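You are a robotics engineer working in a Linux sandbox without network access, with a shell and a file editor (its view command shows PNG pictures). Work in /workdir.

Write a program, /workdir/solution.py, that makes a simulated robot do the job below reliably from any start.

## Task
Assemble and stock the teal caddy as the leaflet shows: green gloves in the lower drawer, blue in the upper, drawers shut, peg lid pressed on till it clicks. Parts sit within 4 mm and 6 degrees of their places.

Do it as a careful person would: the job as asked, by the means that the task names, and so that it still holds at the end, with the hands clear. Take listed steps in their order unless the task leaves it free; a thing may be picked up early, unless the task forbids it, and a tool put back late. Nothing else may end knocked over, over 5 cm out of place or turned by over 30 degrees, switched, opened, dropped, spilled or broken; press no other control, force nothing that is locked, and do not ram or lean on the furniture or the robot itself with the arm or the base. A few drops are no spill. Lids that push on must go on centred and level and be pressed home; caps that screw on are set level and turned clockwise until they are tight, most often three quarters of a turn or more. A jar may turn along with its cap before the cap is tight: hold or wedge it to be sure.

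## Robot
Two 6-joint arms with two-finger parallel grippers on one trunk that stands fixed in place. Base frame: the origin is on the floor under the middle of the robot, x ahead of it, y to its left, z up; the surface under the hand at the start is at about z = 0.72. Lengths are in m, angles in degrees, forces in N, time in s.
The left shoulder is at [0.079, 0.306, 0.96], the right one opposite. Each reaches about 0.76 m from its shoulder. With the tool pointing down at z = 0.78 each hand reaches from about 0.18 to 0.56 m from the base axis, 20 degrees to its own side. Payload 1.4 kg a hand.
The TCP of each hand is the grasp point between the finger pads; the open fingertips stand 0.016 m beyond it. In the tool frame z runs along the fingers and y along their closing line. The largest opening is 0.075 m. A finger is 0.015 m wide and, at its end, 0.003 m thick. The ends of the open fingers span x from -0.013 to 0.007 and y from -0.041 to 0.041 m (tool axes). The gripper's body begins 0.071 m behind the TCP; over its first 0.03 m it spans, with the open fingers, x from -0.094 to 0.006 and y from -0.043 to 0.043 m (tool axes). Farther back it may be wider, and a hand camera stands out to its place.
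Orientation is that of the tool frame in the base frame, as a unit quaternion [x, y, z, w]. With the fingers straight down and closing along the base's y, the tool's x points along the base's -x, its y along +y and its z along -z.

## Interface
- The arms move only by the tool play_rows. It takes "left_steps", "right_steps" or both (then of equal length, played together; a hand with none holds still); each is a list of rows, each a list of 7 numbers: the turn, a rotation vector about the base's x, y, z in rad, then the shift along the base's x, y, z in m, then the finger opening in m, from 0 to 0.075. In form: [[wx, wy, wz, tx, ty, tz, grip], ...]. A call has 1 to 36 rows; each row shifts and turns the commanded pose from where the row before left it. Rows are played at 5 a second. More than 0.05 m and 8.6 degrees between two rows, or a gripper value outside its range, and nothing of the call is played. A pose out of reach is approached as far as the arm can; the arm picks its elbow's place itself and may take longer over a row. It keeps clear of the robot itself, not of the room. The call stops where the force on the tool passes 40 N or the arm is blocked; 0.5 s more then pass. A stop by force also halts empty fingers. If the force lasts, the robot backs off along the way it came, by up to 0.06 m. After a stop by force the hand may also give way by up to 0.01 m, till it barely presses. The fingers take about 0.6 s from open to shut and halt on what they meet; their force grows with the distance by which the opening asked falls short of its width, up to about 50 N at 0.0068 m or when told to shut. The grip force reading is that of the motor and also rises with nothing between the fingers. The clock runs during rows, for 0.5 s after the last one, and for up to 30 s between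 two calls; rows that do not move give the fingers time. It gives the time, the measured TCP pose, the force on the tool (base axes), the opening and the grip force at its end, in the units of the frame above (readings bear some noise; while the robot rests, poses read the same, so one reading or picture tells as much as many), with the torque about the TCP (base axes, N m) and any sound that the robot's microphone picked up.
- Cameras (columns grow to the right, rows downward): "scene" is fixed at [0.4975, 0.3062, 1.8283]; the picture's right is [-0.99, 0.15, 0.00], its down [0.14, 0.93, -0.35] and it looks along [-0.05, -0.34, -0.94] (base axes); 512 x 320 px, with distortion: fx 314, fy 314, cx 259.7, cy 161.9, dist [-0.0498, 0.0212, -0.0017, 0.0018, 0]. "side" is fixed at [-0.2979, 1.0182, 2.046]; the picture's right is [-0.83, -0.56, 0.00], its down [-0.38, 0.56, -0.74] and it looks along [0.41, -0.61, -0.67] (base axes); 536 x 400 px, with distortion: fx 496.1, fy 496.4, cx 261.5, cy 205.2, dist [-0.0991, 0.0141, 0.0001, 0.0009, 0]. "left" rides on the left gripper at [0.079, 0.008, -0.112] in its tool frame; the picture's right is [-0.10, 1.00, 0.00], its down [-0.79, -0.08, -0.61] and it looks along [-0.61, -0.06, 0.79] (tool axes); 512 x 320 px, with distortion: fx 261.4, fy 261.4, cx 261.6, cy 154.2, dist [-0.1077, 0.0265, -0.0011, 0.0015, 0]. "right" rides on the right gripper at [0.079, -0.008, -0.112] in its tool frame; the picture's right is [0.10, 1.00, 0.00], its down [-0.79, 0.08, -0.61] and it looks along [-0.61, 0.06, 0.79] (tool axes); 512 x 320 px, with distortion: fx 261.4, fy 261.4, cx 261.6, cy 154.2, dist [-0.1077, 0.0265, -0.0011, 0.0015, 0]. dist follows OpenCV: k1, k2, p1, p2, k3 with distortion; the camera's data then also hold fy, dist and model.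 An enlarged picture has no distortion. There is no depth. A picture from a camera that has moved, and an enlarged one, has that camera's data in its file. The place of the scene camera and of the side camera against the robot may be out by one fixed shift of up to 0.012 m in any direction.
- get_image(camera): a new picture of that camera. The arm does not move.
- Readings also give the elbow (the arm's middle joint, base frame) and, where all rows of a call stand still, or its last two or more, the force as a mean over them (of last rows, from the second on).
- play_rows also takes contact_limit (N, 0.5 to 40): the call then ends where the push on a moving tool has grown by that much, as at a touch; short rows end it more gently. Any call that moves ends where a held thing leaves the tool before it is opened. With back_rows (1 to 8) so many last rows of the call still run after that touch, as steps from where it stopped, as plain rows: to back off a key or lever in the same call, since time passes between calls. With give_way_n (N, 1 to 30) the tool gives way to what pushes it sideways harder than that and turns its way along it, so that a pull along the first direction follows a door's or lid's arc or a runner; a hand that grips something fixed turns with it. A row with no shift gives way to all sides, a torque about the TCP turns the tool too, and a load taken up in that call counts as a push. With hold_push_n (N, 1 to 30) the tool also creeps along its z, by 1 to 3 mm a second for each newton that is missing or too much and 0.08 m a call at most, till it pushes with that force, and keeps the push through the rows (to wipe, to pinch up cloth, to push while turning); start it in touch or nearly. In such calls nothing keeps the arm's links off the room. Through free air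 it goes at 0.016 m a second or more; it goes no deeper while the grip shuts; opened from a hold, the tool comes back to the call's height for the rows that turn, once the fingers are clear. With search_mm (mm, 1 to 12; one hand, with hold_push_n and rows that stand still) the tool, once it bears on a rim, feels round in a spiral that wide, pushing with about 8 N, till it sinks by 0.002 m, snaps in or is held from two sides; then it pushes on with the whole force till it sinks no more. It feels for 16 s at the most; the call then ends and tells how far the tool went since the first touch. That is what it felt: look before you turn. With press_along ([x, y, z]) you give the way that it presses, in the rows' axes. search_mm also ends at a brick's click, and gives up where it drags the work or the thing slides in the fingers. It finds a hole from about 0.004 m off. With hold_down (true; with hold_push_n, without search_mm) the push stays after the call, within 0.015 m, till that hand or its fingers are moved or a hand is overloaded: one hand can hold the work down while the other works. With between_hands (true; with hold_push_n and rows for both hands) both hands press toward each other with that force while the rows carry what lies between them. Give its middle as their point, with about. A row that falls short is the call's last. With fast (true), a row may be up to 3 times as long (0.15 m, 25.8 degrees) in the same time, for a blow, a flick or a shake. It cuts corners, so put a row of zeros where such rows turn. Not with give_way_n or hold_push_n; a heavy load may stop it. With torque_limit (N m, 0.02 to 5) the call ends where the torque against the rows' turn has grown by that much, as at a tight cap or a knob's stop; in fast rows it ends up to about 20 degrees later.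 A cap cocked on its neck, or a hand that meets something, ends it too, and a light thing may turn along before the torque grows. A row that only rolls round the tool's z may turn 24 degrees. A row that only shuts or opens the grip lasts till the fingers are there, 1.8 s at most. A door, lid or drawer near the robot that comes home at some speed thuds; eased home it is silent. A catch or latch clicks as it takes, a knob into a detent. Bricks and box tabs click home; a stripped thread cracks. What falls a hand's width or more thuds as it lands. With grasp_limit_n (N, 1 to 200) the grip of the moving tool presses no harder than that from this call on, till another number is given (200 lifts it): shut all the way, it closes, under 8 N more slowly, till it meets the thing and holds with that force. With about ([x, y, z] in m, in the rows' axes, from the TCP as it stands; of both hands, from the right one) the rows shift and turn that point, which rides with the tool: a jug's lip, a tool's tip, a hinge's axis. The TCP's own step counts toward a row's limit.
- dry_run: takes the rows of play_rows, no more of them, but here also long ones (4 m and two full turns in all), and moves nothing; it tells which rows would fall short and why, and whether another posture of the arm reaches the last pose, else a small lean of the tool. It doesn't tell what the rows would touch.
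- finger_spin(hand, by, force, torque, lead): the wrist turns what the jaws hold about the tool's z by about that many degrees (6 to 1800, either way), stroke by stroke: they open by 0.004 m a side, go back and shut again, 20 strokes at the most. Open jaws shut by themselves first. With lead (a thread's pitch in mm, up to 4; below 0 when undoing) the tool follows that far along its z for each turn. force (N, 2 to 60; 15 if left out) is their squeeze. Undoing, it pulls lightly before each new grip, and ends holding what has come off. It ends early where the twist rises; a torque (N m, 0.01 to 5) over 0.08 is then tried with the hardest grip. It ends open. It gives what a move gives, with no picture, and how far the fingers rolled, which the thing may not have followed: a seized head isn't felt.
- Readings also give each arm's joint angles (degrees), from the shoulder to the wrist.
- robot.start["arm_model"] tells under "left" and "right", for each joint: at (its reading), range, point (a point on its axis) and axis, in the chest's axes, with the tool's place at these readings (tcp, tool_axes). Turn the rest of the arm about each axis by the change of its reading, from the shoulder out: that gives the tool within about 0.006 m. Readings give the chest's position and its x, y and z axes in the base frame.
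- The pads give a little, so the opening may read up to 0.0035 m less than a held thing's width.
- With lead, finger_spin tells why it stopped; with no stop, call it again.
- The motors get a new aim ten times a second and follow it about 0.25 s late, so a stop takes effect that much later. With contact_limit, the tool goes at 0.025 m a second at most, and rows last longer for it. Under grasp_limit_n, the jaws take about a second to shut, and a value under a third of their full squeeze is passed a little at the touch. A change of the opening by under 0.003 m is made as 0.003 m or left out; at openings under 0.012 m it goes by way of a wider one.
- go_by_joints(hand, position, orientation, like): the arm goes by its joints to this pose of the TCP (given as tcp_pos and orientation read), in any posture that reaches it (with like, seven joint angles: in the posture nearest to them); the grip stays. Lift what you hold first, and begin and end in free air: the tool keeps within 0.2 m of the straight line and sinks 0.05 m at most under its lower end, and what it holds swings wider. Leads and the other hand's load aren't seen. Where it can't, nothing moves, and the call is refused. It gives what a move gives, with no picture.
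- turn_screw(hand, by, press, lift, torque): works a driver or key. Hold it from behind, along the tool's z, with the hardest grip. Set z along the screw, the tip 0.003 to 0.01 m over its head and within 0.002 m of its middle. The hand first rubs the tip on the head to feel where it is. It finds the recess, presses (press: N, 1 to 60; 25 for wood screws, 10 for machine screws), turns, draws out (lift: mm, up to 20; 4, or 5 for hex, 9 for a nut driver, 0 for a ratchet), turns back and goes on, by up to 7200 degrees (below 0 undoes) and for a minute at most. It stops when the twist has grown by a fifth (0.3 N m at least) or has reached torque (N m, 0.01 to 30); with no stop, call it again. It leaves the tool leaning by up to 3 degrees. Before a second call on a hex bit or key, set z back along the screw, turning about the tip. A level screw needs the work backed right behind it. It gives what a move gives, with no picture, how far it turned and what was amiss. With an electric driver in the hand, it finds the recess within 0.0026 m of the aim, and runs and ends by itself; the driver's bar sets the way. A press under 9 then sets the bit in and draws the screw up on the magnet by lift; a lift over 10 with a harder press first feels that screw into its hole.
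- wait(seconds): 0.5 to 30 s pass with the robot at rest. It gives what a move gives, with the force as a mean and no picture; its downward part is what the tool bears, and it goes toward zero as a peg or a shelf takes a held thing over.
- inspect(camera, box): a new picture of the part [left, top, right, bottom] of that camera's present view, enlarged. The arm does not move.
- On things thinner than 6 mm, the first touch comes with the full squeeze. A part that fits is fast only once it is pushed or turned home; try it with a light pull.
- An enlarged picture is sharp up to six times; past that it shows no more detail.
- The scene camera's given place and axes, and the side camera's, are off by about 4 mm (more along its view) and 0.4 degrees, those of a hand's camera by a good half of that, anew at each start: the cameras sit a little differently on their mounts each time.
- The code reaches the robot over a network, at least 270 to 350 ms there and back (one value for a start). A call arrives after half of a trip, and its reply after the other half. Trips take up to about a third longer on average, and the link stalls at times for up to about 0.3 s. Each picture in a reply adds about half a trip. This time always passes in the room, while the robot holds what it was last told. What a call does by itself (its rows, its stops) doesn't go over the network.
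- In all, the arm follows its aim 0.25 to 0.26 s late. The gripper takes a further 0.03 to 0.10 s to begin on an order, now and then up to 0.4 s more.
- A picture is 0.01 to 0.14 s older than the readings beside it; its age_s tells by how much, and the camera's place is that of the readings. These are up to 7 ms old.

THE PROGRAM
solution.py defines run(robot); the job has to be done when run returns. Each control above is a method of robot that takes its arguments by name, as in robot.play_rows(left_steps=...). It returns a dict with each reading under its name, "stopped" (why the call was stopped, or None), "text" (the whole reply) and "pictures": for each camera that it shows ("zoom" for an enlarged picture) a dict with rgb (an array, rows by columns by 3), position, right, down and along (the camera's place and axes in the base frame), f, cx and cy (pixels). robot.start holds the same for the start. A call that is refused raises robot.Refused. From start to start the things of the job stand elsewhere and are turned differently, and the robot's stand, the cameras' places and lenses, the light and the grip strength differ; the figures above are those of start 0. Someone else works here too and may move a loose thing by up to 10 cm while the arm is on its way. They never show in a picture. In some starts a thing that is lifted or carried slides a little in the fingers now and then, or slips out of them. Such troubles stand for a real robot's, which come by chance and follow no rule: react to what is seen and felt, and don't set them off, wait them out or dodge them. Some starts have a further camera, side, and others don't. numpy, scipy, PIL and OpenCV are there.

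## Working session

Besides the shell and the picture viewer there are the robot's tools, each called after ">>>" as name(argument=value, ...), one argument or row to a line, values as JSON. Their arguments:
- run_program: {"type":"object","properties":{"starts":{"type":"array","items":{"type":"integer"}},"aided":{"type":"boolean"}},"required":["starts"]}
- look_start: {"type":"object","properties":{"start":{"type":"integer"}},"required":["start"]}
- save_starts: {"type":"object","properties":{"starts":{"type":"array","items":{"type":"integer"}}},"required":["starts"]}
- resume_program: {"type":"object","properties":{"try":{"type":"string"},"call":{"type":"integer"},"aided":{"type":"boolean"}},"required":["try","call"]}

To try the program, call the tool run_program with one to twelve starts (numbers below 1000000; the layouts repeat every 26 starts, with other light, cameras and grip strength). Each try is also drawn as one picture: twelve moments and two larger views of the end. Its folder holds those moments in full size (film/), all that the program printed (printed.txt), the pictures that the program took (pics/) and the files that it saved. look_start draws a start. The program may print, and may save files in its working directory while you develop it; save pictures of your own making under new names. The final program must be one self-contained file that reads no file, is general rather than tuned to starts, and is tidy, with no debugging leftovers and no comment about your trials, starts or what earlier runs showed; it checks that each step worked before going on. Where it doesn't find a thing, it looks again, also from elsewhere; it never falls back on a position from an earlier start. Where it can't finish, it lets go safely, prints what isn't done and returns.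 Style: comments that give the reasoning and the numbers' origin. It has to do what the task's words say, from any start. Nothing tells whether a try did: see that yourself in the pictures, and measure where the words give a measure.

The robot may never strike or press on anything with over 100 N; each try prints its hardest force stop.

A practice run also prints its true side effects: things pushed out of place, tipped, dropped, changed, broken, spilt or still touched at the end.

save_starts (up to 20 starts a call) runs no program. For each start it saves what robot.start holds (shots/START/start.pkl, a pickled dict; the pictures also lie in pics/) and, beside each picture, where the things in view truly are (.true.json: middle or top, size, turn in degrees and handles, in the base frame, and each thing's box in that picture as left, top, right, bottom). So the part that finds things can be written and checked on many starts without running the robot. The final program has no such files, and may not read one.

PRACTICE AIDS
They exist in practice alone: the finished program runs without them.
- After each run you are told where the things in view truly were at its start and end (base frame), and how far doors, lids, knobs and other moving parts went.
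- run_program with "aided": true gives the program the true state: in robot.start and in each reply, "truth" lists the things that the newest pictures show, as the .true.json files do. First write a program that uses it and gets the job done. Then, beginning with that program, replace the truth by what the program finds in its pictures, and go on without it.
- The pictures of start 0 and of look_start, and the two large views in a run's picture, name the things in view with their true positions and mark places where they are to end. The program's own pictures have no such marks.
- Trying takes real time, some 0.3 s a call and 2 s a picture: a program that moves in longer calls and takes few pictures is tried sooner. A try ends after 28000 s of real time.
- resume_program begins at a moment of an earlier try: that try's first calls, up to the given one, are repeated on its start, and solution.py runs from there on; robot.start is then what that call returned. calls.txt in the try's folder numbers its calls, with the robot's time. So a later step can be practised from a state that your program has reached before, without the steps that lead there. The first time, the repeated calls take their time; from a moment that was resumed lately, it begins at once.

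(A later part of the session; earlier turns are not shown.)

```bash
cd /workdir && sed -n 1,260p src/job.py
```

```text
# ---------------------------------------------------------------- the ways to fit a part

class Fitting:
    """Brings a part to its seat. Offsets are poses of the part in the seat's frame."""

    LEAD = np.eye(4)
    # How far (mm, degrees) a part may be seen to sit from its seat along and about each axis.
    LEEWAY = [7, 7, 5, 8, 8, 180]

    def __init__(self, bench, step, arm, part, grasp, width, seat, offsets):
        self.bench, self.step, self.arm, self.part, self.grasp, self.width = bench, step, arm, part, grasp, width
        self.seat, self.offsets, self.last = seat, offsets, offsets[-1]

    @staticmethod
    def ways(step):
        """The ways to end the step, each as a cost, a turn of the seat, and the offsets that the hand has to reach."""
        turns = range(0, 360, 10) if YAWS[step.kind] == [0] else (0, 180)
        return [(0.3 * (yaw != 0), turn(z=yaw), [shift(0, 0, 70), np.eye(4)]) for yaw in turns]

    def carry_out(self):
        bench, arm, part = self.bench, self.arm, self.part
        arm.heard = ''
        bench.use(arm, bench.watcher)
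        self.watch()
        if not arm.held:
            bench.pick(arm, part, self.grasp, self.width)
        try:
            self.insert()
        except Trouble:
            self.withdraw()
            raise
        bench.let_go(arm, bench.caddy)
        self.leave()
        self.check()

    def watch(self):
        poses = [self.bench.caddy.world() @ self.seat @ T for T in (*self.offsets[:2], self.last)]
        self.bench.watch(self.arm, self.part, poses[1], [T @ self.grasp for T in [self.part.world()] + poses])

    def tool(self, offset):
        return self.bench.caddy.world() @ self.seat @ offset @ inv(self.part.local)

    def offset(self):
        return inv(self.bench.caddy.world() @ self.seat) @ self.part.world()

    def error(self, offset):
        """The part's shift (mm) and turn (degrees) from this offset, at the end that leads."""
        return twist_between(offset @ self.LEAD, self.offset() @ self.LEAD) * np.repeat([1000, 180 / math.pi], 3)

    def see(self):
        self.bench.look(self.arm, self.part, self.bench.caddy)
        note('  at', self.error(np.eye(4)), 'in hand', tw(np.eye(4), self.part.local @ self.grasp), true_of(self.part))  #dev

    def go(self, *offsets, pace=3, free=False):
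        self.bench.go(self.arm, *map(self.tool, offsets), pace=pace, learn=Arm.LAG * free)

    def arrive(self, offset):
        self.bench.travel(self.arm, self.tool(offset))
        self.see()

    def steer(self, offset, within):
        """Goes to an offset in free air and looks, till the part is within these errors of it."""
        for _ in range(4):
            if (np.abs(self.error(offset)) < within).all():
                break
            self.go(offset, pace=4, free=True)
            self.see()

    def clear_height(self):
        """How far over its seat the part is above all that stands round it (mm)."""
        seat = self.bench.caddy.world() @ self.seat
        return 1000 * self.bench.relief().rise([seat], self.part.skin(), 7)[0]

    def insert(self):
        """The part is first steered above the bin's walls, which are 62 mm high, and looked at again on its way down.

        It is let go 2 mm over the floor: as a floor takes its weight, the soft wrist swings it forward by up to 5 mm.
        """
        last = max(1000 * self.last[2, 3], 2)
        top = max(self.clear_height(), last + 5, 67 - 1000 * self.seat[2, 3])
        self.arrive(shift(0, 0, top + 20))
        for height, within in [(top, 2)] + [(h, 3) for h in (50, 14) if last + 8 < h < top - 8] + [(last, 1.5)]:
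            self.steer(shift(0, 0, height), [within, within, 2 * within, 2, 2, 180])
            if self.error(shift(0, 0, height))[2] > 6:
                raise Trouble('the part rests on something above its place')

    def withdraw(self):
        """Frees the part, so that the hand can rise with it."""

    def leave(self):
        self.bench.go(self.arm, shift(0, 0, 35) @ self.arm.tool.world(), pace=6)

    def is_seen(self):
        """Looks for the part at its seat; where it is hidden or seems amiss, also from two better places."""
        bench, arm, part, views, hits, amiss = self.bench, self.arm, self.part, None, [], []
        for k in 0, 6, None:
            bench.belief.put(part, self.seat, bench.caddy, spreads(1, 1))
            # Deep in the bin few edges show, so views that tell too little are taken together.
            hits = np.r_[hits if len(hits) < TELLING else [], bench.glance(arm, part, bench.caddy).get(part, [])]
            note('check', self.step.name, self.error(np.eye(4)), f'{support(hits):.2f}/{len(hits)}', true_of(part))  #dev
            if (len(hits) >= TELLING or k is None) and support(hits) > bench.belief.bar + 0.05:
                if self.sits_right():
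                    return True
                amiss += [part.local] * bool(views)
            if k is not None:
                bench.use(arm)
                views = views or bench.views(arm, part, bench.caddy.world() @ self.seat)[0]
                bench.travel(arm, views[k % len(views)])
        bench.belief.put(part, (amiss + [self.seat])[0], bench.caddy, spreads(1.5, 1.5))
        return bool(amiss)

    def sits_right(self):
        return (np.abs(self.error(np.eye(4))) < self.LEEWAY).all()

    def check(self):
        """A part that isn't seen is searched for on the tray next; one that sits badly is taken up again."""
        if not self.is_seen():
            self.bench.lose(self.part)
            raise Trouble('the part is not seen in its place')
        if not self.sits_right():
            raise Trouble('the part does not sit right')


class Gloves(Fitting):
    """The hand is wider than the tower, so it lets the bundle go as low as it gets. Anywhere on the drawer's floor will do."""

    LEEWAY = [20, 20, 10, 15, 15, 180]

    @staticmethod
    def ways(step):
        return [(0.1 * (yaw != 0) + h / 30, turn(z=yaw), [shift(0, 0, 110 - 1000 * step.seat[2, 3]), shift(0, 0, h)])
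                for yaw in (0, 180) for h in range(0, 73, 4)]

    def watch(self):
        self.bench.use(self.arm)


class Plate(Fitting):
    """A divider has 1 mm of play each way. Its far corner goes in first and finds the far wall by touch."""

    LEEWAY = [3.5, 3, 3, 6, 4, 4]

    @staticmethod
    def ways(step):
        """At full stretch the long one is leant toward the robot, set as deep as its play allows, and left to slide down."""
        near, _, ribs = step.heights
        leans = [(0, 0)] + [(4, ribs - 14), (7, ribs - 8)] * (step.kind == 'long')
        return [(0.3 * (lean > 0) + lean / 15, np.eye(4), [shift(x, 0, z) @ turn(x=-lean) for x, z in ((-8, near + 20), (0, ribs), (0, last))])
                for lean, last in leans]

    def at(self, along, across, height, pitch=0.0):
        half = 1000 * self.part.high[0]
        return shift(along - half, across, height) @ pose(self.last[:3, :3]) @ turn(y=pitch) @ shift(half, 0, 0)

    def feet(self):
        """The two lower corners in the seat's frame (mm)."""
        return 1000 * apply(self.offset(), [(self.part.low[0], 0, 0), (self.part.high[0], 0, 0)])

    def sink(self, height, pitch, below):
        """Goes down to this height; while the plate stays on a wall or rib, rubs it round till it drops in."""
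        self.go(self.at(1, 0, height, pitch), pace=2.5)
        aside, turns = 0, np.arange(17) * math.pi / 4
        for radius in 1.5, 2.5, 3.5, None:
            self.see()
            along, across, _ = self.feet().mean(0)
            if self.feet()[:, 2].max() < below or abs(along) > 8:
                return abs(along) < 8 and np.abs(self.feet()[:, 1]).max() < 3
            if radius:
                # As a rib takes its load the soft wrist carries the plate aside, so the rubbing is centred the other way.
                aside = np.clip(aside - 0.8 * across, -7, 7)
                note('  rub', radius, aside)  #dev
                self.go(*[self.at(0.5 + 0.6 * radius * math.sin(a / 2), aside + radius * math.sin(a), height, pitch)
                          for a in turns], pace=5)
        return False

    def insert(self):
        near, far, ribs = self.step.heights
        last = 1000 * self.last[2, 3]
        # The far corner has to be 4 mm under the far wall's top while the near one is 4 mm over the near wall's.
        pitch = max(1.5, math.degrees((near + 8 - far) / (2000 * self.part.high[0])))
        self.arrive(self.at(-9, 0, near + 20))
        for _ in range(3):
            self.steer(self.at(-5, 0, near + 4, pitch), [2.5, 1, 2.5, 1, 1, 0.8])
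            # At full stretch friction may leave the arm so high that the far corner would ride over its wall.
            if self.feet()[1, 2] > far - 2:
                self.go(self.at(-7, 0, near + 1, pitch), pace=2)
            self.go(self.at(1.5, 0, near + 3, pitch), self.at(1.5, 0, near - 2, min(pitch, 3)), pace=2)
            if self.sink(ribs - 8, 0.5, ribs - 4) and self.sink(last - 2.5, 0, last + 3.5):
                return
            self.go(self.at(0, 0, near + 6), pace=4)
        raise Trouble('the divider does not go into its slots')

    def withdraw(self):
        near = self.step.heights[0]
        if self.arm.is_holding() and self.feet()[:, 2].min() < near + 10 and np.abs(self.error(np.eye(4))[:2]).max() < 15:
            self.go(self.at(0, 0, near + 6), self.at(-9, 0, near + 20), pace=4)


class Drawer(Fitting):
    """A drawer has 2 mm of play to each side, and the lower one 2.5 mm in height: too little to aim at.

    So it comes askew and its right corner goes in first, clear of wall and rail. Then floor and wall guide it.
    """

    LEAD, LEEWAY = shift(73, 0, 0), [1.8, 3.5, 3.5, 4, 4, 4]
    # This far out the middle of its nose is at the tower's mouth. Askew by so many degrees, its corner is 6.5 mm farther on.
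    MOUTH, SKEW = -147, 8
    # The part of the tray that it sweeps, in the caddy's frame.
    LANE = Solid([(x, y, z) for x, y in ((-75, 25), (-75, 136), (-232, 114), (-232, 5)) for z in (0, 3)], WHITE)

    @classmethod
    def at(cls, x, y, height, skew=0.0, pitch=0.0):
        return shift(x, y, height) @ cls.LEAD @ turn(z=skew) @ turn(y=pitch) @ inv(cls.LEAD)

    @classmethod
    def ways(cls, step):
        return [(0, np.eye(4), [cls.at(cls.MOUTH + x, y, height, cls.SKEW, 1.5) for x, y, height in ((-16, 10, 30), (-12, 10, 3), (1, -4, 0))]
                 + [np.eye(4)])]

    def is_in(self):
        """The deeper it is in, the less an error across the tower can mean that it has missed."""
        depth, y, z = self.error(np.eye(4))[:3] - (self.MOUTH, 0, 0)
        return depth > 9 and abs(y) < 5 + depth / 10 and abs(z) < 7 + depth / 10

    def enter(self):
        """The soft arm is led 3 mm past the floor and 6 mm past the wall, which takes about half a newton."""
        lift, rest = self.step.heights
        skewed = lambda x, y, height, pitch=1.5: self.at(self.MOUTH + x, y, height, self.SKEW, pitch)
        self.arrive(skewed(-18, 10, lift + 20, 4))
        for _ in range(3):
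            self.steer(skewed(-12, 10, lift), [3, 2.5, 3, 1, 1.5, 1.5])
            self.go(skewed(1.5, 10, lift), pace=3, free=True)
            self.see()
            if self.error(skewed(0, 10, lift))[0] < -2:
                self.go(skewed(3, 10, lift), pace=3)
            self.go(skewed(2, 10, rest), skewed(2, -8, rest), self.at(self.MOUTH + 14, -8, rest, self.SKEW - 3, 1),
                    self.at(self.MOUTH + 30, -2, 0, 0, 0.5), pace=2.5)
            self.see()
            if self.is_in():
                return
            self.go(skewed(-14, 0, lift), pace=4)
        raise Trouble('the drawer does not go into the tower')

    def insert(self):
        if not self.is_in():
            self.enter()
        for x in -60, -10, 1, 2.5:
            if self.error(np.eye(4))[0] < min(x, -1.2):
                self.go(self.at(x, 0, 0.6), pace=5)
                self.see()

    def withdraw(self):
        if self.arm.is_holding() and self.MOUTH - 10 < self.error(np.eye(4))[0] and abs(self.error(np.eye(4))[1:3]).max() < 15:
            self.go(self.at(self.MOUTH - 14, 0, 0.8), pace=5)

    def leave(self):
        """The arm springs aside as it lets go; a finger that brushed the handle would draw the drawer out again."""
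        self.arm.set_grip(0.032)
```

```bash
cd /workdir && sed -n 260,570p src/job.py; cat t/bad.py
```

```text
        self.arm.set_grip(0.032)
        back = self.bench.caddy.world()[:3, :3] @ (-15, 0, 25)
        self.bench.go(self.arm, shift(*back) @ self.arm.tool.world(), pace=5)


class Lid(Fitting):
    @staticmethod
    def ways(step):
        return [(0.3 * (yaw != 0), turn(z=yaw), [shift(0, 0, 50), shift(0, 0, 10), np.eye(4)]) for yaw in (0, 180)]

    def insert(self):
        """Its plug has half a millimetre of play. While that stays on the rim, 4.5 mm high, it is drawn across its place."""
        self.arrive(shift(0, 0, 30))
        for force in 17, 20, 23:
            self.steer(shift(0, 0, 10), [1.2, 1.2, 3, 0.8, 0.8, 0.7])
            self.go(shift(0, 0, -3), pace=2)
            for r in 2, 3, 4:
                self.see()
                x, y, z = self.error(np.eye(4))[:3]
                if z < 3.2 and math.hypot(x, y) < 2:
                    break
                square = (0, 0), (r, r), (-r, r), (-r, -r), (r, -r)
                self.go(*[shift(a - 0.7 * x, b - 0.7 * y, 0) for a, b in square], shift(0, 0, -3), pace=2)
            self.arm.press(np.array([0, 0, -force]))
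            if 'snap' in self.arm.heard:
                return
        raise Trouble('the lid does not click')

    def check(self):
        """The click tells more than a picture, and a lid that has clicked must not be pulled at."""
        if 'snap' in self.arm.heard:
            return self.bench.belief.put(self.part, self.seat, self.bench.caddy, spreads(0.5, 0.3))
        super().check()
        raise Trouble('the lid has not clicked')


# ---------------------------------------------------------------- the leaflet

class Step:
    def __init__(self, name, kind, seat, fitting=Fitting, heights=()):
        self.name, self.kind, self.seat, self.fitting, self.heights = name, kind, seat, fitting, heights


# Seats are in the caddy's frame. A divider's heights over its seat: the near wall, the far wall, the highest ribs.
# A drawer's: as its corner goes in, and as it moves over to the wall (the upper one has to stay above the rail).
STEPS = [
    Step('the long divider', 'long', shift(0, -51, 3) @ turn(z=90), Plate, (56.4, 101.5, 45.6)),
    Step('the back divider', 'short', shift(37, -51, 3), Plate, (58, 58.6, 34)),
    Step('the front right divider', 'short', shift(-37, -77, 3), Plate, (36.3, 58, 28)),
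    Step('the front left divider', 'short', shift(-37, -25, 3), Plate, (36.3, 58, 28)),
    Step('the lower drawer', 'drawer', shift(-0.7, 77.5, 3), Drawer, (7, -3)),
    Step('the green gloves', 'green', shift(1, 77.5, 6), Gloves),
    Step('the upper drawer', 'drawer', shift(-0.7, 77.5, 52.7), Drawer, (10, 10)),
    Step('the blue gloves', 'blue', shift(-1, 77.5, 55.7), Gloves),
    Step('the peg lid', 'lid', shift(0, 77.5, 100), Lid),
    Step('the tape roll', 'tape', shift(0, 77.5, 107.6)),
    Step('the purple gauze roll', 'purple', shift(-37, -103, 3)),
    Step('the yellow tub', 'yellow', shift(-37, -51, 3)),
    Step('the brown bottle', 'brown', shift(-37, 1, 3)),
    Step('the red carton', 'red', shift(37, -90, 3)),
    Step('the pink bottle', 'pink', shift(37, -12, 3))]

# The arms work best with the caddy here. For a drawer it is farther off, or the hand's camera would meet the trunk.
HANDY = dict(long=(0.565, -0.03), short=(0.565, -0.03), drawer=(0.585, -0.03))
ATTEMPTS = 6


class Job(Rescue):
    def __init__(self, robot):
        super().__init__(robot)
        self.done, self.fitting, self.origin = {}, None, None

    @property
    def mishaps(self):
        """What is worth another attempt: a fit that breaks down numerically raises ValueError."""
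        return Trouble, self.robot.Refused, ValueError

    def unfitted(self):
        return [t for t in self.things if all(t is not fitting.part for fitting in self.done.values())]

    def courses(self, step):
        """For each way to end a step, the poses that its part goes through; and the ways' costs."""
        ways = step.fitting.ways(step)
        return [[self.caddy.world() @ step.seat @ S @ offset for offset in offsets] for _, S, offsets in ways], [way[0] for way in ways]

    def parts(self, step):
        """A part that is held, has tumbled or sits badly in the caddy has to come first."""
        parts = [t for t in self.unfitted() if t.kind == step.kind]
        return [t for t in parts if t.is_held()] or [t for t in parts if t.parent] or parts

    def plan(self, step):
        """The best part, arm, grasp and way for a step, as their worth and a fitting."""
        (poses, costs), relief, best = self.courses(step), self.relief(), (NO_PLAN, None)
        for part, arm in itertools.product(self.parts(step), [a for a in self.arms if a.held] or self.arms):
            value, way, grasp, width = Choice(arm, part, relief).best(poses, costs, relief)
            others = Relief([t for t in self.loose() if t not in (self.caddy, part)], self.tray)
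            if value > best[0] and others.rise(poses[way], part.skin(), 2).max() < 0.004:
                _, S, offsets = step.fitting.ways(step)[way]
                best = (value, step.fitting(self, step, arm, part, grasp, width, step.seat @ S, offsets))
        return best

    def finals(self, step, part):
        """For each arm, the better grasps (with their widths) by which it could do a step, however it came by them."""
        (poses, costs), relief = self.courses(step), self.relief(part)
        sample = [GRASPS[part.kind][k] for k in self.rng.permutation(len(GRASPS[part.kind]))[:240 // len(part.flips)]]
        rated = [(Choice(arm, part, relief, G, width).best(poses, costs, relief)[0] - cost, arm, G, width)
                 for arm in self.arms for G, width, cost in sample]
        rated.sort(key=lambda option: -option[0])
        note('finals', *[f'{value:.2f}{arm.hand[0]}' for value, arm, _, _ in rated[:60:3]])  #dev
        return {arm: [(S @ G, width) for value, a, G, width in rated if a is arm and value > max(rated[0][0] - 0.6, NO_PLAN / 2)
                      for S in part.flips][:60] for arm in self.arms}

    def worth_at(self, thing, place, step):
        """The worth of the best plan for a step, if a thing stood at this place."""
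        state = thing.state()
        thing.restore((place, None))
        value = self.plan(step)[0]
        thing.restore(state)
        return value

    def places(self, solids, yaws, spots):
        """Of these spots and turns, those to which the caddy can be slid without these solids touching anything."""
        relief, here = self.relief(self.caddy), self.caddy.world()
        spots = [T for T in spots if self.is_free(relief, [pose(None, (here[:3, 3] + T[:3, 3]) / 2)], solids[:1], 0)[0]]
        found = []
        for yaw in yaws:
            poses = [T @ turn(z=yaw) for T in spots]
            free = np.flatnonzero(self.is_free(relief, poses, solids, 4))
            spots, found = [spots[i] for i in free], found + [poses[i] for i in free]
        return found

    @staticmethod
    def is_free(relief, poses, solids, gap):
        """For each pose, whether nothing stands on the tray within this gap of the solids' foot."""
        points = skin(solids, 0.004)
        return relief.rise(poses, points[points[:, 2] < 0.001] + (0, 0, 0.002 + gap / 1000), gap) < 0

    def arrange(self, step):
        """Slides the caddy as near to its handy place as it may go, with a free lane before the tower.

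        Only a divider may call for another place. The long one stands across the arm, so that the hand can't
        lean out to it unless the caddy is turned.
        """
        floor, here = SHAPES['caddy'][1], self.caddy.world()
        # The caddy may end 50 mm from where it stood.
        spots = [pose(None, X) for X in grid(pose(None, self.origin), 44, 44) if np.linalg.norm(X - self.origin) < 0.0435]
        place = min(self.places([floor, Drawer.LANE], [0], spots), default=here,
                    key=lambda T: np.linalg.norm((T[:2, 3] - HANDY[step.kind]) * (2, 1)))
        near = (np.abs(here[:2, 3] - place[:2, 3]) < (0.012, 0.02)).all() and abs(heading(here)) < 3
        if near and (step.kind in PLATES or self.is_free(self.relief(self.caddy), [here], [Drawer.LANE], 0)[0]):
            place = here
        if step.kind in PLATES and self.worth_at(self.caddy, place, step) < 0.55:
            others = self.places([floor], range(0, -25, -2) if step.kind == 'long' else [0], spots)
            # The wrist is about 0.17 m behind the divider's middle; what counts is its distance from the shoulder.
            others.sort(key=lambda T: np.linalg.norm(apply(T @ step.seat, (-0.17, 0, 0))[:2] - self.arms[1].chain.point[0, :2]))
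            place = max([place, here] + others[:10], key=lambda T: self.worth_at(self.caddy, T, step) + 0.15 * (T is here))
        if place is not here:
            self.slide(place)

    def shunt(self, thing, step):
        """Sets a thing down on a free spot nearby, such that the step can be done. Tells whether there is one."""
        choices = [Choice(arm, thing, self.relief()) for arm in self.arms if thing is arm.held or not (arm.held or thing.is_held())]
        if not any(len(choice.grasps) for choice in choices):
            return False
        relief = self.relief(thing)
        relief.add(self.caddy.world(), Drawer.LANE)
        spots = sorted(grid(self.tray.world(), 165, 365, 22), key=lambda X: np.linalg.norm(X - thing.world()[:3, 3]))
        places = np.array([pose(None, X) for X in spots])
        places = places[self.is_free(relief, places, thing.solids, 14)]
        places = places[[k * (k + 1) // 2 for k in range(14) if k * (k + 1) // 2 < len(places)]]
        ways, costs = [[shift(0, 0, 50) @ T, T] for T in places], [-self.worth_at(thing, T, step) for T in places]
        value, way, grasp, width, arm = max(((*choice.best(ways, costs, relief), choice.arm) for choice in choices), key=lambda best: best[0])
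        if value < NO_PLAN / 2:
            return False
        note('shunt', thing.kind, arm.hand, value, thing.world()[:2, 3] * 1000, 'to', places[way][:2, 3] * 1000, 'at', grasp[:3, 3] * 1000)  #dev
        self.use(arm)
        if not arm.held:
            self.pick(arm, thing, grasp, width)
        self.set_down(arm, places[way])
        return True

    def make_room(self, step):
        """Someone may have moved things so that no grasp serves both to pick the part up and to fit it.

        Then the part is set elsewhere, or else what stands in its way. Dividers stand only in their holders.
        Tells whether anything was moved.
        """
        movable = [t for t in self.unfitted() if t.kind in YAWS and t.kind not in (*PLATES, 'caddy')]
        return any((thing in self.parts(step) or self.worth_at(thing, np.eye(4), step) > NO_PLAN) and self.shunt(thing, step)
                   for thing in sorted(movable, key=lambda t: t.kind != step.kind))

    def find_caddy(self):
        """Where the scene camera has missed the caddy, the hands look for it."""
        if self.caddy in self.missing:
            self.locate(self.caddy)
        if self.caddy in self.missing:
            raise Trouble('the caddy is not seen')

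    def recover(self):
        """Notes what has slipped, gets both hands clear and looks at the whole tray afresh."""
        for arm in self.arms:
            if arm.held:
                arm.set_grip(0)
                if not arm.is_holding():
                    self.lose(arm.held)
            if not arm.held and not arm.parked:
                arm.set_grip(max(arm.opening + 0.007, 0.02))
        for thing in [t for t in self.things if t.parent is self.tray]:
            self.lose(thing)
        before = self.caddy.world()[:3, 3]
        self.survey()
        self.find_caddy()
        self.origin = self.origin + self.caddy.world()[:3, 3] - before

    def has_landed(self, fitting):
        """A part that slipped near its place and isn't on the tray may have gone into it."""
        part = fitting.part
        if part in self.missing and np.linalg.norm(fitting.error(np.eye(4))[:2]) < 100:
            self.missing.remove(part)
            self.things.append(part)
        elif part.parent is not self.caddy:
            return False
        with contextlib.suppress(Trouble):
            fitting.check()
            return True
        return False

    def prepare(self, step):
        """A fitting for the step, after what it takes to have one."""
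        if step.kind in HANDY and all(t.parent is not self.caddy for t in self.unfitted()):
            self.arrange(step)
        for _ in range(5):
            fitting = self.plan(step)[1]
            if fitting:
                tell_plan(0.0, fitting)  #dev
                return fitting
            if not self.parts(step):
                raise Trouble('the part is not seen')
            if not self.make_room(step):
                part = self.parts(step)[0]
                checkpoint(self, 'regrasp')  #dev
                self.regrasp(part, self.finals(step, part))
        raise Trouble('neither arm can bring the part to its place')

    def attempt(self, step, again):
        if again:
            self.recover()
            if self.fitting and self.has_landed(self.fitting):
                return
            # From above, a part that lies askew may pass for one that stands.
            for thing in self.missing + [t for t in self.loose() if self.fitting and t is self.fitting.part]:
                self.locate(thing)
        self.fitting = self.prepare(step)
        self.fitting.carry_out()

    def carry_out(self, step):
        self.fitting = None
        for count in range(1, ATTEMPTS + 1):
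            # What the scene camera has confirmed may get by with less support: some things show poorly in some light.
            self.belief.bar = BAR - 0.04 * (count - 1)
            try:
                self.attempt(step, count > 1)
                self.done[step] = self.fitting
                return
            except self.mishaps as trouble:
                print(f'Attempt {count} at {step.name}: {trouble}.')
                note('TROUBLE', trouble)  #dev
                checkpoint(self, 'trouble')  #dev
        raise Trouble(f'{step.name} could not be fitted')

    def begin(self):
        self.find_tray()
        for least in ALIKE, ALIKE - 0.05, ALIKE - 0.1:
            if self.missing:
                self.survey(least)
        for arm in self.arms:
            self.calibrate(arm)
        self.find_caddy()
        self.origin = self.caddy.world()[:3, 3]

    def review(self):
        """Later steps may have shaken a drawer open."""
        for step, fitting in list(self.done.items()):
            if step.kind == 'drawer' and fitting.is_seen() and not fitting.sits_right():
                del self.done[step]
                self.carry_out(step)

    def finish(self):
        """Sets down what is still held where it was taken from, and takes both hands away."""
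        for arm in self.arms:
            if arm.held:
                with contextlib.suppress(*self.mishaps):
                    self.set_down(arm, arm.source)
            if arm.held:
                self.let_go(arm, None)
        for _ in range(2):
            with contextlib.suppress(Trouble):
                self.use()


def run(robot):
    job = Job(robot)
    try:
        job.begin()
        for step in STEPS:
            job.carry_out(step)
        job.review()
    except job.mishaps as trouble:
        print(f'Giving up, since {trouble}. Not done:', ', '.join(step.name for step in STEPS if step not in job.done))
    finally:
        job.finish()
def run(robot):
    robot = Counted(robot)
    job = Job(robot)
    job.begin()
    spoilt = set()
    real_drawer, real_item = Drawer.insert, Fitting.insert

    def drawer(self):
        real_drawer(self)
        if self.step not in spoilt:
            spoilt.add(self.step)
            self.go(self.at(-5, 0, 0.6), pace=2)
            self.see()

    def item(self):
        real_item(self)
        if self.step not in spoilt and self.step.kind == 'pink':
            spoilt.add(self.step)
            self.steer(shift(0, -13, 3), [2, 2, 3, 2, 2, 180])
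    Drawer.insert, Fitting.insert = drawer, item
    try:
        for k in 0, 1, 4, 6, 14:
            checkpoint(job, STEPS[k].name)
            job.carry_out(STEPS[k])
    except Trouble as t:
        note('TROUBLE', t, out=True)
    checkpoint(job, 'end')
    job.finish()
```

```bash
cd /workdir && cat src/belief.py; grep -h "^check\|check " runs/043_start*/printed.txt | head -80
```

```text
# ---------------------------------------------------------------- what is believed about places

def spreads(mm, degrees):
    """Standard deviations of a twist, from those along and about the three axes."""
    return np.r_[np.broadcast_to(mm, 3) / 1000.0, np.radians(np.broadcast_to(degrees, 3))]


class Node:
    """A frame that hangs on a parent frame, or on the base. Its error is a twist in its own axes."""

    def __init__(self, local, parent=None, solids=(), blur=0.0005):
        self.local, self.parent, self.solids, self.blur = local, parent, list(solids), blur
        self.slot = None

    def world(self):
        return self.local if self.parent is None else self.parent.world() @ self.local

    def corners(self):
        return np.vstack([s.corners for s in self.solids])

    def state(self):
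        return self.local, self.parent

    def restore(self, state):
        self.local, self.parent = state

    def nudge(self, change):
        self.local = nudged(self.local, change)

    def slopes(self):
        return adjoint(self.world())


class Belief:
    """The nodes with the joint covariance of their errors: an iterated Kalman filter whose measurements are edges."""

    def __init__(self):
        self.nodes, self.P, self.bar = [], np.zeros((0, 0)), BAR

    def add(self, node, spread):
        node.slot = slice(len(self.P), len(self.P) + len(spread))
        self.nodes.append(node)
        self.P = np.pad(self.P, (0, len(spread)))
        self.loosen(node, spread)
        return node

    def loosen(self, node, spread, frame=None):
        """Adds doubt about a node, along its own axes or those of a frame given in them."""
        root = np.diag(spread) if frame is None else adjoint(frame) * spread
        self.P[node.slot, node.slot] += root @ root.T

    def put(self, node, local, parent, spread, frame=None):
        """Sets a node's place anew, whatever was believed of it before."""
        node.local, node.parent = local, parent
        self.P[node.slot], self.P[:, node.slot] = 0, 0
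        self.loosen(node, spread, frame)

    def slopes(self, node):
        """The twist of the node about the base's origin for each error in the belief."""
        A = np.zeros((6, len(self.P)))
        while node is not None:
            A[:, node.slot] = node.slopes()
            node = node.parent
        return A

    def rehang(self, node, parent):
        """Gives a node another parent and leaves it where it is."""
        T = node.world()
        F = np.eye(len(self.P))
        F[node.slot] = adjoint(inv(T)) @ (self.slopes(node) - self.slopes(parent))
        node.local, node.parent = (T if parent is None else inv(parent.world()) @ T), parent
        self.P = F @ self.P @ F.T

    def nudge(self, change):
        for node in self.nodes:
            if np.abs(change[node.slot]).max() > 1e-6:
                node.nudge(change[node.slot])

    def save(self):
        return [node.state() for node in self.nodes], self.P.copy()

    def restore(self, saved):
        for node, state in zip(self.nodes, saved[0]):
            node.restore(state)
        self.P = saved[1].copy()

    def outlines(self, pictures, things, scene):
        return [o for o in (Outline(p, t, scene) for p in pictures for t in things if p.shows(t)) if len(o.points) >= 4]

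    def relative(self, outline):
        return self.slopes(outline.thing) - self.slopes(outline.picture.node)

    def doubts(self, outlines):
        """The belief's six main errors for these outlines, one spread each, and how many pixels each moves them."""
        root = np.linalg.cholesky(self.P)
        J = np.vstack([o.slopes() @ self.relative(o) for o in outlines]) @ root
        squares, ways = np.linalg.eigh(J.T @ J)
        # An edge shows only the part of a shift that runs across it: half of it, in the mean of squares.
        return ways.T[:-7:-1] @ root.T, np.sqrt(2 * np.abs(squares[:-7:-1]) / len(J)) + 1e-3

    def guesses(self, outlines, ways, sizes):
        """Draws many mixes of these errors, and gives a few different ones with which the outlines lie best on edges."""
        rng = np.random.default_rng(0)
        twists = {o: ways @ self.relative(o).T for o in outlines}
        probes = [(o, i) for o in outlines for i in np.flatnonzero(o.clear)]
        probes = [probes[k] for k in rng.permutation(len(probes))[:160]]
        mixes = 1.4 * rng.normal(size=(8000, len(sizes)))
        for slack in 3, 2, 1:
            score = -0.4 * (mixes ** 2).sum(1)
            for k, (o, i) in enumerate(probes):
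                X = apply(o.thing.world(), o.points[i])
                uv = o.picture.project(X + mixes @ (twists[o][:, :3] + np.cross(twists[o][:, 3:], X)))
                score += o.picture.edge_marks(uv, o.step[i], o.normal[i], slack)
                if k in (39, 79, len(probes) - 1):
                    kept = np.argsort(-score)[:len(score) // 3]
                    mixes, score = mixes[kept], score[kept]
            peaks = []
            while len(mixes) and len(peaks) < 4 * slack:
                peaks.append(mixes[0])
                mixes = mixes[np.linalg.norm((mixes - mixes[0]) * sizes, axis=1) > 5]
            mixes = np.repeat(peaks, 200, 0) + rng.normal(size=(200 * len(peaks), len(sizes))) * np.minimum(slack / sizes, 0.7)
        return np.array(peaks) @ ways

    def fit(self, pictures, things, scene, reaches, start=None):
        """Moves the nodes till the things' edges lie on those in the pictures; tells each thing's hits."""
        prior = np.linalg.inv(self.P)
        total = np.zeros(len(prior)) if start is None else start.copy()
        self.nudge(total)
        for reach in reaches:
            outlines = self.outlines(pictures, things, scene)
            links = [self.relative(o) for o in outlines]
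            for o in outlines:
                o.measure(reach)
            for spread in reach * np.array([0.8, 0.55, 0.4, 0.35]):
                H, b = prior.copy(), -prior @ total
                for o, A in zip(outlines, links):
                    gap, weight = o.match(spread)
                    J = o.slopes()
                    weighed = J.T * weight / (max(1.2, spread) ** 2 + o.shared)
                    H += A.T @ (weighed @ J) @ A
                    b += A.T @ (weighed @ gap)
                change = np.linalg.solve(H, b)
                self.nudge(change)
                total += change
        self.P = np.linalg.inv(H)
        self.P = (self.P + self.P.T) / 2
        return {t: np.concatenate([[]] + [o.hits() for o in outlines if o.thing is t]) for t in things}

    def register(self, pictures, things, scene):
        """Fits things as widely as the doubt about them calls for. A poor fit leaves the belief as it was."""
        outlines = self.outlines(pictures, things, scene)
        if not outlines:
            return {}
        things = list(dict.fromkeys(o.thing for o in outlines))
        ways, sizes = self.doubts(outlines)
        saved = self.save()
        best = self.fit(pictures, things, scene, [r for r in (10, 5) if r < 4 * np.linalg.norm(sizes)] + [3]), self.save()
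        # From more than a few pixels off a fit may settle on the wrong edges.
        if sizes[0] > 3 and support(*best[0].values()) < 0.75:
            self.restore(saved)
            for start in self.guesses(outlines, ways, sizes):
                hits = self.fit(pictures, things, scene, (6, 4, 3), start)
                if support(*hits.values()) > support(*best[0].values()) + 0.02:
                    best = hits, self.save()
                self.restore(saved)
        self.restore(best[1] if support(*best[0].values()) > self.bar else saved)
        return best[0]

    def reconsider(self, hits, doubts, pictures, things, scene):
        """Where things that show fit poorly, tries again with these further doubts, and keeps a clear gain."""
        before = np.concatenate([[]] + [hits.get(t, []) for t in things])
        if len(before) >= TELLING and support(before) < FAIR:
            saved = self.save()
            for doubt in doubts:
                self.loosen(*doubt)
            again = self.register(pictures, things, scene)
            note('  reconsider', getattr(things[0], 'kind', '') if len(things) == 1 else 'arms', support(before), support(*again.values()))  #dev
            if support(*again.values()) > max(support(before) + 0.12, SURE):
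                hits.update(again)
            else:
                self.restore(saved)


# Right fits find 0.6 to 0.9 of their edge points, wrong ones mostly under 0.4.
BAR, SEEN, FAIR, SURE = 0.4, 0.45, 0.52, 0.58
# With fewer edge points than this in view, a thing counts as hidden.
TELLING = 20


def support(*hits):
    """The share of expected edge points that were found; a handful of points proves little."""
    return float(sum(np.sum(h) for h in hits) / (sum(len(h) for h in hits) + 4))


def candidates(picture, thing, scene, places, stances):
    """Tries a thing at all these places (4 mm apart) in all these stances; gives the likeliest poses, best first."""
    camera = inv(picture.node.world())
    places = places[picture.inside(picture.project(places), 0)]
    if not len(places):
        return []
    middle = places[np.linalg.norm(places - places.mean(0), axis=1).argmin()]
    slack = int(np.clip(round(0.001 * picture.f[0] / apply(camera, middle)[2]), 1, 3))
    found = []
    for stance in stances:
        model = Node(pose(None, middle) @ stance, None, thing.solids)
        o = Outline(picture, model, [Node(t.local, model, t.solids) if t.parent is thing else t for t in scene], 4.0)
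        probes = np.random.default_rng(0).permutation(np.flatnonzero(o.clear))[:60]
        if len(probes) < 8:
            continue
        left, score = apply(camera, places), np.zeros(len(places))
        for k, i in enumerate(probes):
            uv = picture.lens(left + camera[:3, :3] @ apply(stance, o.points[i]))
            score += picture.edge_marks(uv, o.step[i], o.normal[i], slack)
            if k in (7, 19):
                best = np.argsort(-score)[:max(len(score) // 6, 50)]
                left, score = left[best], score[best]
        found += [(score[i] / len(probes), pose(None, apply(inv(camera), left[i])) @ stance)
                  for i in np.argsort(-score)[:12]]
    chosen = []
    for score, T in sorted(found, key=lambda pair: -pair[0]):
        if score > 0.3 and all(apart(T, other)[0] > 25 or apart(T, other)[1] > 25 for other in chosen):
            chosen.append(T)
            if len(chosen) == 5:
                break
    return chosen


class Sighting:
    """A drawing of a thing and what is in it near pose T, slid over an enlarged picture to where it fits best.

    From afar the white parts' edges run together; whole drawings still tell lid, drawer and divider apart.
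    """

    def __init__(self, picture, thing, T, scene):
        self.picture, self.thing = picture, thing
        models = [Node(T, None, thing.solids)] + [Node(T @ t.local, None, t.solids) for t in scene if t.parent is thing]
        eye, corners = picture.node.world()[:3, 3], apply(T, thing.corners())
        uv = picture.project(corners)
        low, size = uv.min(0).astype(int) - 8, np.ptp(uv, axis=0).astype(int) + 16
        rays = picture.rays(low + np.dstack(np.meshgrid(*map(np.arange, size))).reshape(-1, 2))
        depth, colour, normal, which = cast(eye, rays, models + [t for t in scene if thing not in (t, t.parent)])
        # Floors next to a wall lie in its soft shadow.
        colour[eye[2] + depth * rays[:, 2] < TRAY_Z + 0.009] *= 0.66
        self.mask = cv2.dilate(((0 <= which) & (which < len(models))).astype(np.uint8).reshape(size[::-1]), np.ones((7, 7)))
        self.drawing = detail(cv2.GaussianBlur(shade(colour, normal).reshape(*size[::-1], 3), (0, 0), 1.1)) * self.mask[..., None]
        middle = low + (size - 1) / 2
        fits = cv2.matchTemplate(self.window(middle, 12), self.drawing, cv2.TM_CCORR)
        self.middle = middle + cv2.minMaxLoc(fits)[3] - 12
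        a, b = (ray * (corners[:, 2].max() - eye[2]) / ray[2] for ray in picture.rays(np.array([middle, self.middle])))
        self.pose = pose(None, b - a) @ T
        self.weigh()

    def window(self, middle, margin):
        size = tuple(n + 2 * margin for n in self.mask.shape[::-1])
        cut = lambda image: cv2.getRectSubPix(np.ascontiguousarray(image), size, tuple(middle))
        return np.dstack([cut(self.picture.detail[..., k]) for k in range(3)])

    def weigh(self):
        """How much of the picture's detail the drawing explains, and how alike the two are (1 at the most)."""
        a, b = self.drawing.ravel(), (self.window(self.middle, 0) * self.mask[..., None]).ravel()
        self.strength, self.likeness = a @ b / math.sqrt(a @ a + 1e-6), 2 * (a @ b) / (a @ a + b @ b + 1e-6)
        return self.strength

    def claim(self):
        """What belongs to a known thing is no evidence for another."""
        corner = self.middle - (np.array(self.mask.shape[::-1]) - 1) / 2
        free = 1 - cv2.warpAffine(self.mask, np.c_[np.eye(2), corner], tuple(self.picture.size.tolist()))
        self.picture.detail *= free[..., None]
        self.picture.unclaimed *= free
```

```bash
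cd /workdir && grep -h "check " runs/043_start*/printed.txt | cut -c1-200 | head -70; echo; grep -h "check " runs/04[12]_start*/printed.txt | wc -l
```

```text
0
```

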